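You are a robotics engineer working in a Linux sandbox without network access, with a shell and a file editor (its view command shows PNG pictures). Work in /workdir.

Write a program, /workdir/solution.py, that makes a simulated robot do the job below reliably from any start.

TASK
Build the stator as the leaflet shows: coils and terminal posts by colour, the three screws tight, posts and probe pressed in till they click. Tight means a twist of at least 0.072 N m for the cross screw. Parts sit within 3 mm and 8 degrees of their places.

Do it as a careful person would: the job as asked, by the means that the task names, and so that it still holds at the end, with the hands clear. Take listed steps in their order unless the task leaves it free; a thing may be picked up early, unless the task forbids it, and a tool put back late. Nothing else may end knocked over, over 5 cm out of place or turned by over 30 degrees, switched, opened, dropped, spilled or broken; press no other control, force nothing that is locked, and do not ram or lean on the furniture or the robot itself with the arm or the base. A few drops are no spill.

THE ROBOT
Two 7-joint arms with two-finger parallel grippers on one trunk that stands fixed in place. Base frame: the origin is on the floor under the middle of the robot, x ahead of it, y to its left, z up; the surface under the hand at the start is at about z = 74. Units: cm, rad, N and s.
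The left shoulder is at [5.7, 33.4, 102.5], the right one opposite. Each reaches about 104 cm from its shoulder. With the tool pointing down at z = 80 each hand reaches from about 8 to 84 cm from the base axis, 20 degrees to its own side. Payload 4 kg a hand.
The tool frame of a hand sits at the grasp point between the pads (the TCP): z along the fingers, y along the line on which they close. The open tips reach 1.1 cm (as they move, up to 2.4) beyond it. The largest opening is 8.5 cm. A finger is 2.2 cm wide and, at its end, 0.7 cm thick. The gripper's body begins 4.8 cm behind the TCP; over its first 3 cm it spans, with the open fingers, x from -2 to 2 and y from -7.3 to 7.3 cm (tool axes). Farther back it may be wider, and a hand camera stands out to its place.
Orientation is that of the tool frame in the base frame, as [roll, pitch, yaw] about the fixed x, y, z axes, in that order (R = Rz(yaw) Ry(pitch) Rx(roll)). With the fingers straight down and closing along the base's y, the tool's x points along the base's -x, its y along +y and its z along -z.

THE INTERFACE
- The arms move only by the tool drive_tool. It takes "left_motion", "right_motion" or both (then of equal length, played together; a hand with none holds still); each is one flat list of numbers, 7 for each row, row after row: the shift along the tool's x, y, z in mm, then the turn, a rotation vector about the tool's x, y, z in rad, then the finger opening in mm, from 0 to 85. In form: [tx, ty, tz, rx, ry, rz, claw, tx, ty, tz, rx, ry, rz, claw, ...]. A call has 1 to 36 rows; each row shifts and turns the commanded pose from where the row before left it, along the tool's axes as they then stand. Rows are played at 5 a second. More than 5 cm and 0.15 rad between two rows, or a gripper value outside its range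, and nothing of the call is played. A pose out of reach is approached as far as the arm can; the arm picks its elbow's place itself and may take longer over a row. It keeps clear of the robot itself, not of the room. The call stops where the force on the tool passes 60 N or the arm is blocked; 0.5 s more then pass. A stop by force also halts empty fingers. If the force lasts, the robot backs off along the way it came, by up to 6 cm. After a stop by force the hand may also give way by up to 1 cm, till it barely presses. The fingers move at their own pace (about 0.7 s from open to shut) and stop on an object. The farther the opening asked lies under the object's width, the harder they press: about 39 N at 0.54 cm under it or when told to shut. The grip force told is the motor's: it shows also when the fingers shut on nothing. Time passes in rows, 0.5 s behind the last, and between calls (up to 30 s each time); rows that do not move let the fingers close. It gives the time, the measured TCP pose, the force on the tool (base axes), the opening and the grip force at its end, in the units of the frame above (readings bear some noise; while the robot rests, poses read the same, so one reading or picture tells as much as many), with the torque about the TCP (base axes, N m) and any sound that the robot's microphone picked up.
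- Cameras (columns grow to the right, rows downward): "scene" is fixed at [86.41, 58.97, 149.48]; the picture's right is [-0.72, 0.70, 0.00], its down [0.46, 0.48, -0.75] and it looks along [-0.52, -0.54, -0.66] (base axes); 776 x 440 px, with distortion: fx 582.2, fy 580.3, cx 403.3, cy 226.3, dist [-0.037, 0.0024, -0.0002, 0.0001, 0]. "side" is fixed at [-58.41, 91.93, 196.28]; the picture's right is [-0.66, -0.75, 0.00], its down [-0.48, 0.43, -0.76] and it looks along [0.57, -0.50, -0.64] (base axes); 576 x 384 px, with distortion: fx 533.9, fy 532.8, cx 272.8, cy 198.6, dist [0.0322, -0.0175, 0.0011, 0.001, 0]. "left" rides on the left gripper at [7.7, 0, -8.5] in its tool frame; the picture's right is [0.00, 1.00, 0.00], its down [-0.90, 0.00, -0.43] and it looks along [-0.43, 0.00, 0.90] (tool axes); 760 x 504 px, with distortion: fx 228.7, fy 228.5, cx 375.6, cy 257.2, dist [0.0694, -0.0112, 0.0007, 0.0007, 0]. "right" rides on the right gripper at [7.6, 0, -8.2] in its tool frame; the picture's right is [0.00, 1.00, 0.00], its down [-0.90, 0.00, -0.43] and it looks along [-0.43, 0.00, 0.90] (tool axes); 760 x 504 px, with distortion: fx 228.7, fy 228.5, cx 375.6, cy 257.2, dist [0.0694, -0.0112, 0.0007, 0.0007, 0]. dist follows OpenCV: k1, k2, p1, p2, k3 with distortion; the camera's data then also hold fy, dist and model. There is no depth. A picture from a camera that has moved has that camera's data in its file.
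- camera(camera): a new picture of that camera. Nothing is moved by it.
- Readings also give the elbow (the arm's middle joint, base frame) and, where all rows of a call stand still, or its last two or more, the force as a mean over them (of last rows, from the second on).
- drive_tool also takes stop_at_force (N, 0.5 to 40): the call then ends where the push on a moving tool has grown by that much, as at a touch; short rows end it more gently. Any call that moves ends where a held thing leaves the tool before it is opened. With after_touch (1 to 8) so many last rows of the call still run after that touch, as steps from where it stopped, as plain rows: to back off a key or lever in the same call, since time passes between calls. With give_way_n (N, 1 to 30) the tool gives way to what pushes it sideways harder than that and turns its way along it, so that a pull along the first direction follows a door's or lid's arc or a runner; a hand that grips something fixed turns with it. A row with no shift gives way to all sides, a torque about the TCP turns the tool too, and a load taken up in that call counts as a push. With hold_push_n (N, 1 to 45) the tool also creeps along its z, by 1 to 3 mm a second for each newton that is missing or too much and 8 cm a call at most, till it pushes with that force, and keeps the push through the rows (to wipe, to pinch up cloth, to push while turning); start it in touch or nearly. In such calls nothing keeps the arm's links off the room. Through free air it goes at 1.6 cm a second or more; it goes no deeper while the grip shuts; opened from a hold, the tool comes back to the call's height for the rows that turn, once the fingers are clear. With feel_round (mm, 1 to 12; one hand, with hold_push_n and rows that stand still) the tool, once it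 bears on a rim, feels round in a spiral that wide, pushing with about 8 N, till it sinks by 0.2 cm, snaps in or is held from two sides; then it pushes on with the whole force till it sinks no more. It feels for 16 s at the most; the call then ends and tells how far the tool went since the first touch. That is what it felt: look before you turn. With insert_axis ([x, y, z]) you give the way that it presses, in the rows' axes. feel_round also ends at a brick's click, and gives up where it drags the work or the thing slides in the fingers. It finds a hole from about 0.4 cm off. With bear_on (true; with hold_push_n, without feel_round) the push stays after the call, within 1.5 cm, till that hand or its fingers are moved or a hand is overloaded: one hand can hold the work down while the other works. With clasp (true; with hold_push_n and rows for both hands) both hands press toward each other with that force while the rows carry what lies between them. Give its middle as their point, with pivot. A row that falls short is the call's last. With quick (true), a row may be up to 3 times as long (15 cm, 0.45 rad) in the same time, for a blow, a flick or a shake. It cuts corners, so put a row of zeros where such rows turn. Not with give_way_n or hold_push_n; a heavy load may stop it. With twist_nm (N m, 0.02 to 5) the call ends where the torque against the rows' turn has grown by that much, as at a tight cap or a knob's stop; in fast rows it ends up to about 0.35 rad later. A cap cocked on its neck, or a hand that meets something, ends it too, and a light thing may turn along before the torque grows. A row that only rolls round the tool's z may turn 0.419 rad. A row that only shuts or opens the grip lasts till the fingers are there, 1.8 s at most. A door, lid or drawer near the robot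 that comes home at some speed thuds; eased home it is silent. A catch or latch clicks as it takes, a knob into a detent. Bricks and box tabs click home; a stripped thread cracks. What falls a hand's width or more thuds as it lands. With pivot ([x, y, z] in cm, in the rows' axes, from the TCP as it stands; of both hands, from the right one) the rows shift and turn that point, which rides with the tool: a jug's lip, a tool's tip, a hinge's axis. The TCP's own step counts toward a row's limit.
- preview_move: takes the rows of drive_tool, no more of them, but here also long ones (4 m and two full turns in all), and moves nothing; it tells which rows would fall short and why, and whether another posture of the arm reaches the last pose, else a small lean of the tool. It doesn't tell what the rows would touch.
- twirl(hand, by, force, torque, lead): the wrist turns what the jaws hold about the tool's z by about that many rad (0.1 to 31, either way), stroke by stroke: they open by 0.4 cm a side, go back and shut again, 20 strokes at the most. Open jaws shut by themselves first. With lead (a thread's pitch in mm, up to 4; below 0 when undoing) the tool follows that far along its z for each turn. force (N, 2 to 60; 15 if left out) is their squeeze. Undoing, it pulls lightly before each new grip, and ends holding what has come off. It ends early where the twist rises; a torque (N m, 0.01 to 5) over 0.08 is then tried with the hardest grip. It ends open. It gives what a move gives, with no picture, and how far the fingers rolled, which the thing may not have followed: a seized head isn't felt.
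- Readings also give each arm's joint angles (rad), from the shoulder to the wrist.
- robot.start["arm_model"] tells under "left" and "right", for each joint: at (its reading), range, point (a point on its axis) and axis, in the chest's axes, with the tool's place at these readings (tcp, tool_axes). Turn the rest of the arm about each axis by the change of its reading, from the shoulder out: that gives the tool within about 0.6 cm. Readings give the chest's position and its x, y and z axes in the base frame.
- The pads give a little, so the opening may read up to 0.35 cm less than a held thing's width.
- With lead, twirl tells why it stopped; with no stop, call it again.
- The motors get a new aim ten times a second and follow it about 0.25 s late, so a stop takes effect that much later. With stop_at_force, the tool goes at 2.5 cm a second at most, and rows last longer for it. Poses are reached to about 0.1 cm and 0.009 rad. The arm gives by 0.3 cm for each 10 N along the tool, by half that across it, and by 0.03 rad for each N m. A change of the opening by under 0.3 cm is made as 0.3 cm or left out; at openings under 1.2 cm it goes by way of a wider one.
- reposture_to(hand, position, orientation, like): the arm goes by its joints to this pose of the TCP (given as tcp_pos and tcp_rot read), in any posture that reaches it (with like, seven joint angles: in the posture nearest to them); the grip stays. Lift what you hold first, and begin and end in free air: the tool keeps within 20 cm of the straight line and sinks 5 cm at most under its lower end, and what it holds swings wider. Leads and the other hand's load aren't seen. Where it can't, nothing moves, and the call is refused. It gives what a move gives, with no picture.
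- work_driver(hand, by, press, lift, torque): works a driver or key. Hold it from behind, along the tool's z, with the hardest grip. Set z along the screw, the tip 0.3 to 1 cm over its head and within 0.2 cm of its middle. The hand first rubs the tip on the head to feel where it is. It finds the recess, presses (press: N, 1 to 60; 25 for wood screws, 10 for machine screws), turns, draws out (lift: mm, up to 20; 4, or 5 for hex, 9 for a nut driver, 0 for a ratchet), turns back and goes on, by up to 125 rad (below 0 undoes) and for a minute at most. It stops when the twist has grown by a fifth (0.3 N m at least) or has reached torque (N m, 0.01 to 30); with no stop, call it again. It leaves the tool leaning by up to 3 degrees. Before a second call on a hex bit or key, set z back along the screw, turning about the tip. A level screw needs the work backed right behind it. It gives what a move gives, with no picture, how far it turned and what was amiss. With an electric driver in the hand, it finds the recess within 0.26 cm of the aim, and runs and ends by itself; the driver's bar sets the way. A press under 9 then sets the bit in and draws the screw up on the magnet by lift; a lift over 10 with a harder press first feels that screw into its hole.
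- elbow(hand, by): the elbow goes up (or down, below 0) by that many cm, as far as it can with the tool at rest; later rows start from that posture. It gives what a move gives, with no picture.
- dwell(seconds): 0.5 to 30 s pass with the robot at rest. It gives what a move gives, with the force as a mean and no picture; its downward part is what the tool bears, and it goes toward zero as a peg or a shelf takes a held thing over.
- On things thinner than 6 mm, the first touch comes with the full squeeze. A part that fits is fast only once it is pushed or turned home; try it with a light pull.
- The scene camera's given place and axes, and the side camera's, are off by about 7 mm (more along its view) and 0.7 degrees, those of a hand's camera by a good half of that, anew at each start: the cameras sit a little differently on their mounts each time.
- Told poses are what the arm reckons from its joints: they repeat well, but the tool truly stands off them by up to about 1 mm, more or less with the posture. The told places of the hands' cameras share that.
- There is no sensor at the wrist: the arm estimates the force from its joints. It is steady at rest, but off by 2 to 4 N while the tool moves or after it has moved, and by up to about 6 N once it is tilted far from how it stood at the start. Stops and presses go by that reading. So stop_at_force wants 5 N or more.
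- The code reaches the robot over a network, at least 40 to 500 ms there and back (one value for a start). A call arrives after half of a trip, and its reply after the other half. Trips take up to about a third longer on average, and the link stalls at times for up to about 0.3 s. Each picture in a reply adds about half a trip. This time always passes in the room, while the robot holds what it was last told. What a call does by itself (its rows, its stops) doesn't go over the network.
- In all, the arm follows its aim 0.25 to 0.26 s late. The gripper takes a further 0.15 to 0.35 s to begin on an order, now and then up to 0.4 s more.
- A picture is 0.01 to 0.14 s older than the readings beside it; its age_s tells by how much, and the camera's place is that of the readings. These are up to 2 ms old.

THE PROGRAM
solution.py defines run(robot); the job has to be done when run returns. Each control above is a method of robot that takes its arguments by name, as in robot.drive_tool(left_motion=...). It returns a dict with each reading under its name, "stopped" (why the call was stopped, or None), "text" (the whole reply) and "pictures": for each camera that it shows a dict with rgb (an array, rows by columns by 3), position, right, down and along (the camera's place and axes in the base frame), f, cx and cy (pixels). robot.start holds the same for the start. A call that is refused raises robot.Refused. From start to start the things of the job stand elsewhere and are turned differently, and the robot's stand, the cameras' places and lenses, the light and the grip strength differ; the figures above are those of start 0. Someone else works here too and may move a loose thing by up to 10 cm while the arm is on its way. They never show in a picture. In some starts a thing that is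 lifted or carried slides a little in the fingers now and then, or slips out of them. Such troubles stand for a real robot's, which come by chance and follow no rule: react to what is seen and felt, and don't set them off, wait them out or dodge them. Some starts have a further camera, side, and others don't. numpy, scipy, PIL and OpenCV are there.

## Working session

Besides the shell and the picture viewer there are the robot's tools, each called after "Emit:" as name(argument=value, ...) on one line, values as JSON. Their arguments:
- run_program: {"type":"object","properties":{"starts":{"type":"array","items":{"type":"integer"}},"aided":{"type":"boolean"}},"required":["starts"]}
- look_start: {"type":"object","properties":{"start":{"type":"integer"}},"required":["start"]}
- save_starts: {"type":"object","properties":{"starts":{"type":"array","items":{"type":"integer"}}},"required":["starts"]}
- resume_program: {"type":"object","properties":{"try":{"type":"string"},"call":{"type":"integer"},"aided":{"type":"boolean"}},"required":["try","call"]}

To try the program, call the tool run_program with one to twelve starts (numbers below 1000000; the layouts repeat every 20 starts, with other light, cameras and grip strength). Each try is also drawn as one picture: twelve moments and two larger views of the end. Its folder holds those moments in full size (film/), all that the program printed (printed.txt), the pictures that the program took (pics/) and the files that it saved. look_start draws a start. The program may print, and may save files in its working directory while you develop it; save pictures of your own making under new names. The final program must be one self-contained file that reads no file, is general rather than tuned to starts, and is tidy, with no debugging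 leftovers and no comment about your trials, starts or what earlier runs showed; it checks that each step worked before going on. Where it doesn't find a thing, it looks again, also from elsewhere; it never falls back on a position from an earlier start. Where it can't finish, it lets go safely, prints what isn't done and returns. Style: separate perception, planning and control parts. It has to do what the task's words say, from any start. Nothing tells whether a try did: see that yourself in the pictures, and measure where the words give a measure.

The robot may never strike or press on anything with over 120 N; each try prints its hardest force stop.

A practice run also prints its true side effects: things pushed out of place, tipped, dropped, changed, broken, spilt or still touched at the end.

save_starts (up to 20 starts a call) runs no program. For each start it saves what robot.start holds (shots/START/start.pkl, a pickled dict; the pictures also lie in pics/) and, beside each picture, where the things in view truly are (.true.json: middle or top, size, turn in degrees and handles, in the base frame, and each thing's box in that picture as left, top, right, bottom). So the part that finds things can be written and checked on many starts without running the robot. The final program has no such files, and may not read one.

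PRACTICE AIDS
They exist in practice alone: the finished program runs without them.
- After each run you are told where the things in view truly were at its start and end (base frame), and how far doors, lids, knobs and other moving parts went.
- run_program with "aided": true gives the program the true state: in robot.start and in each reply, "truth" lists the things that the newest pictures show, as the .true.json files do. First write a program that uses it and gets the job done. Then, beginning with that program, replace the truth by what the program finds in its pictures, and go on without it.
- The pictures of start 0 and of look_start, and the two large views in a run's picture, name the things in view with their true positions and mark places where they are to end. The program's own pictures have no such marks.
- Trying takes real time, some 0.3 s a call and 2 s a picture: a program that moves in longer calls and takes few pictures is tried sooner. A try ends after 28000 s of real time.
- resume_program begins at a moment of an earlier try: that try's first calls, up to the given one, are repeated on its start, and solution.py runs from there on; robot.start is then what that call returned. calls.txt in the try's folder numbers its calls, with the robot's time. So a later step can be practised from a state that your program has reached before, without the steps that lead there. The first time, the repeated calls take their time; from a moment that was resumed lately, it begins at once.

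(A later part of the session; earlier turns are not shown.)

View /workdir/runs/070_start133/film.png

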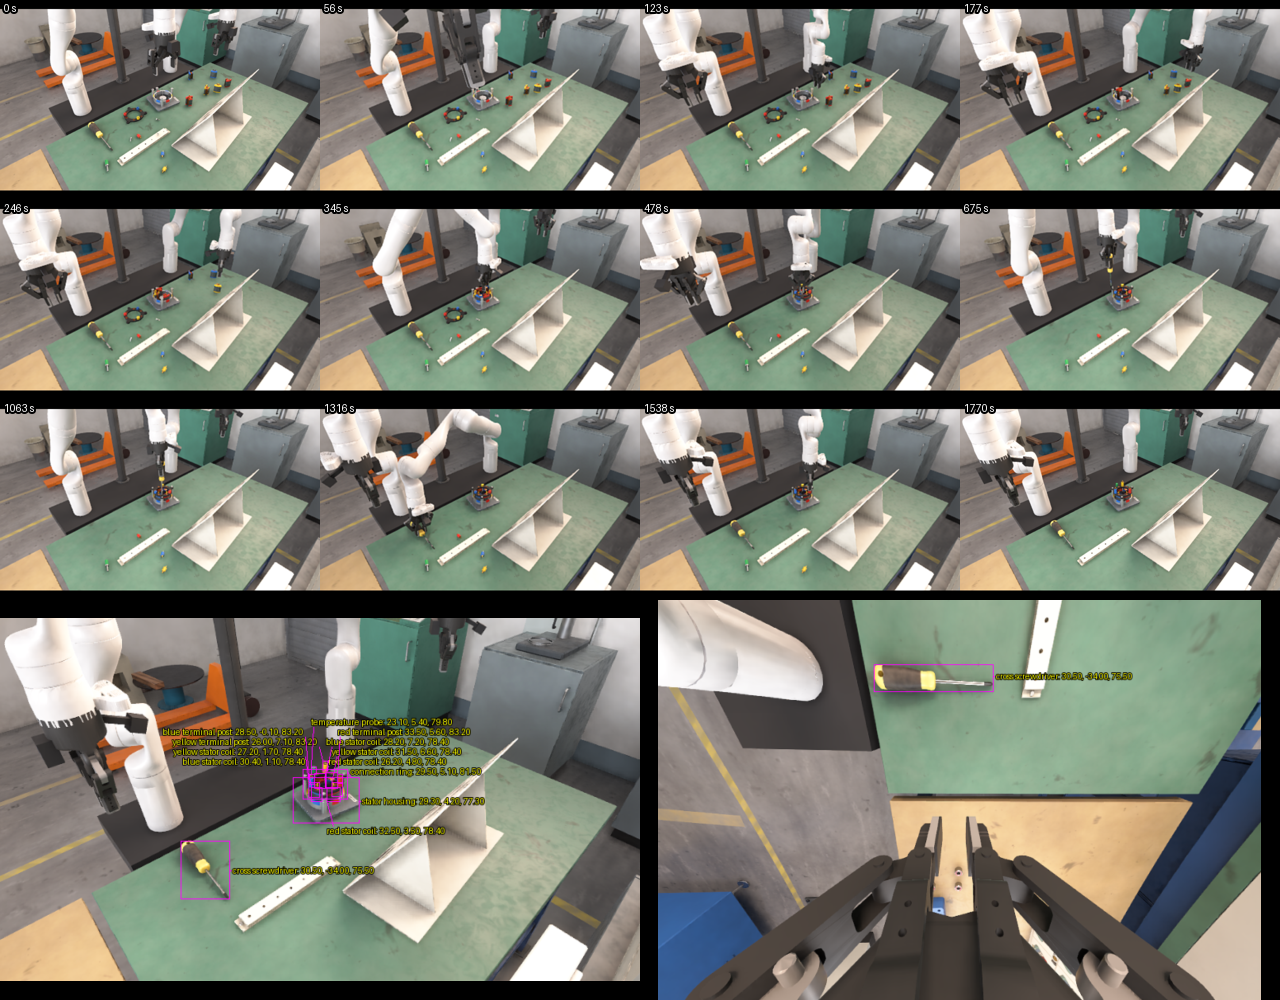

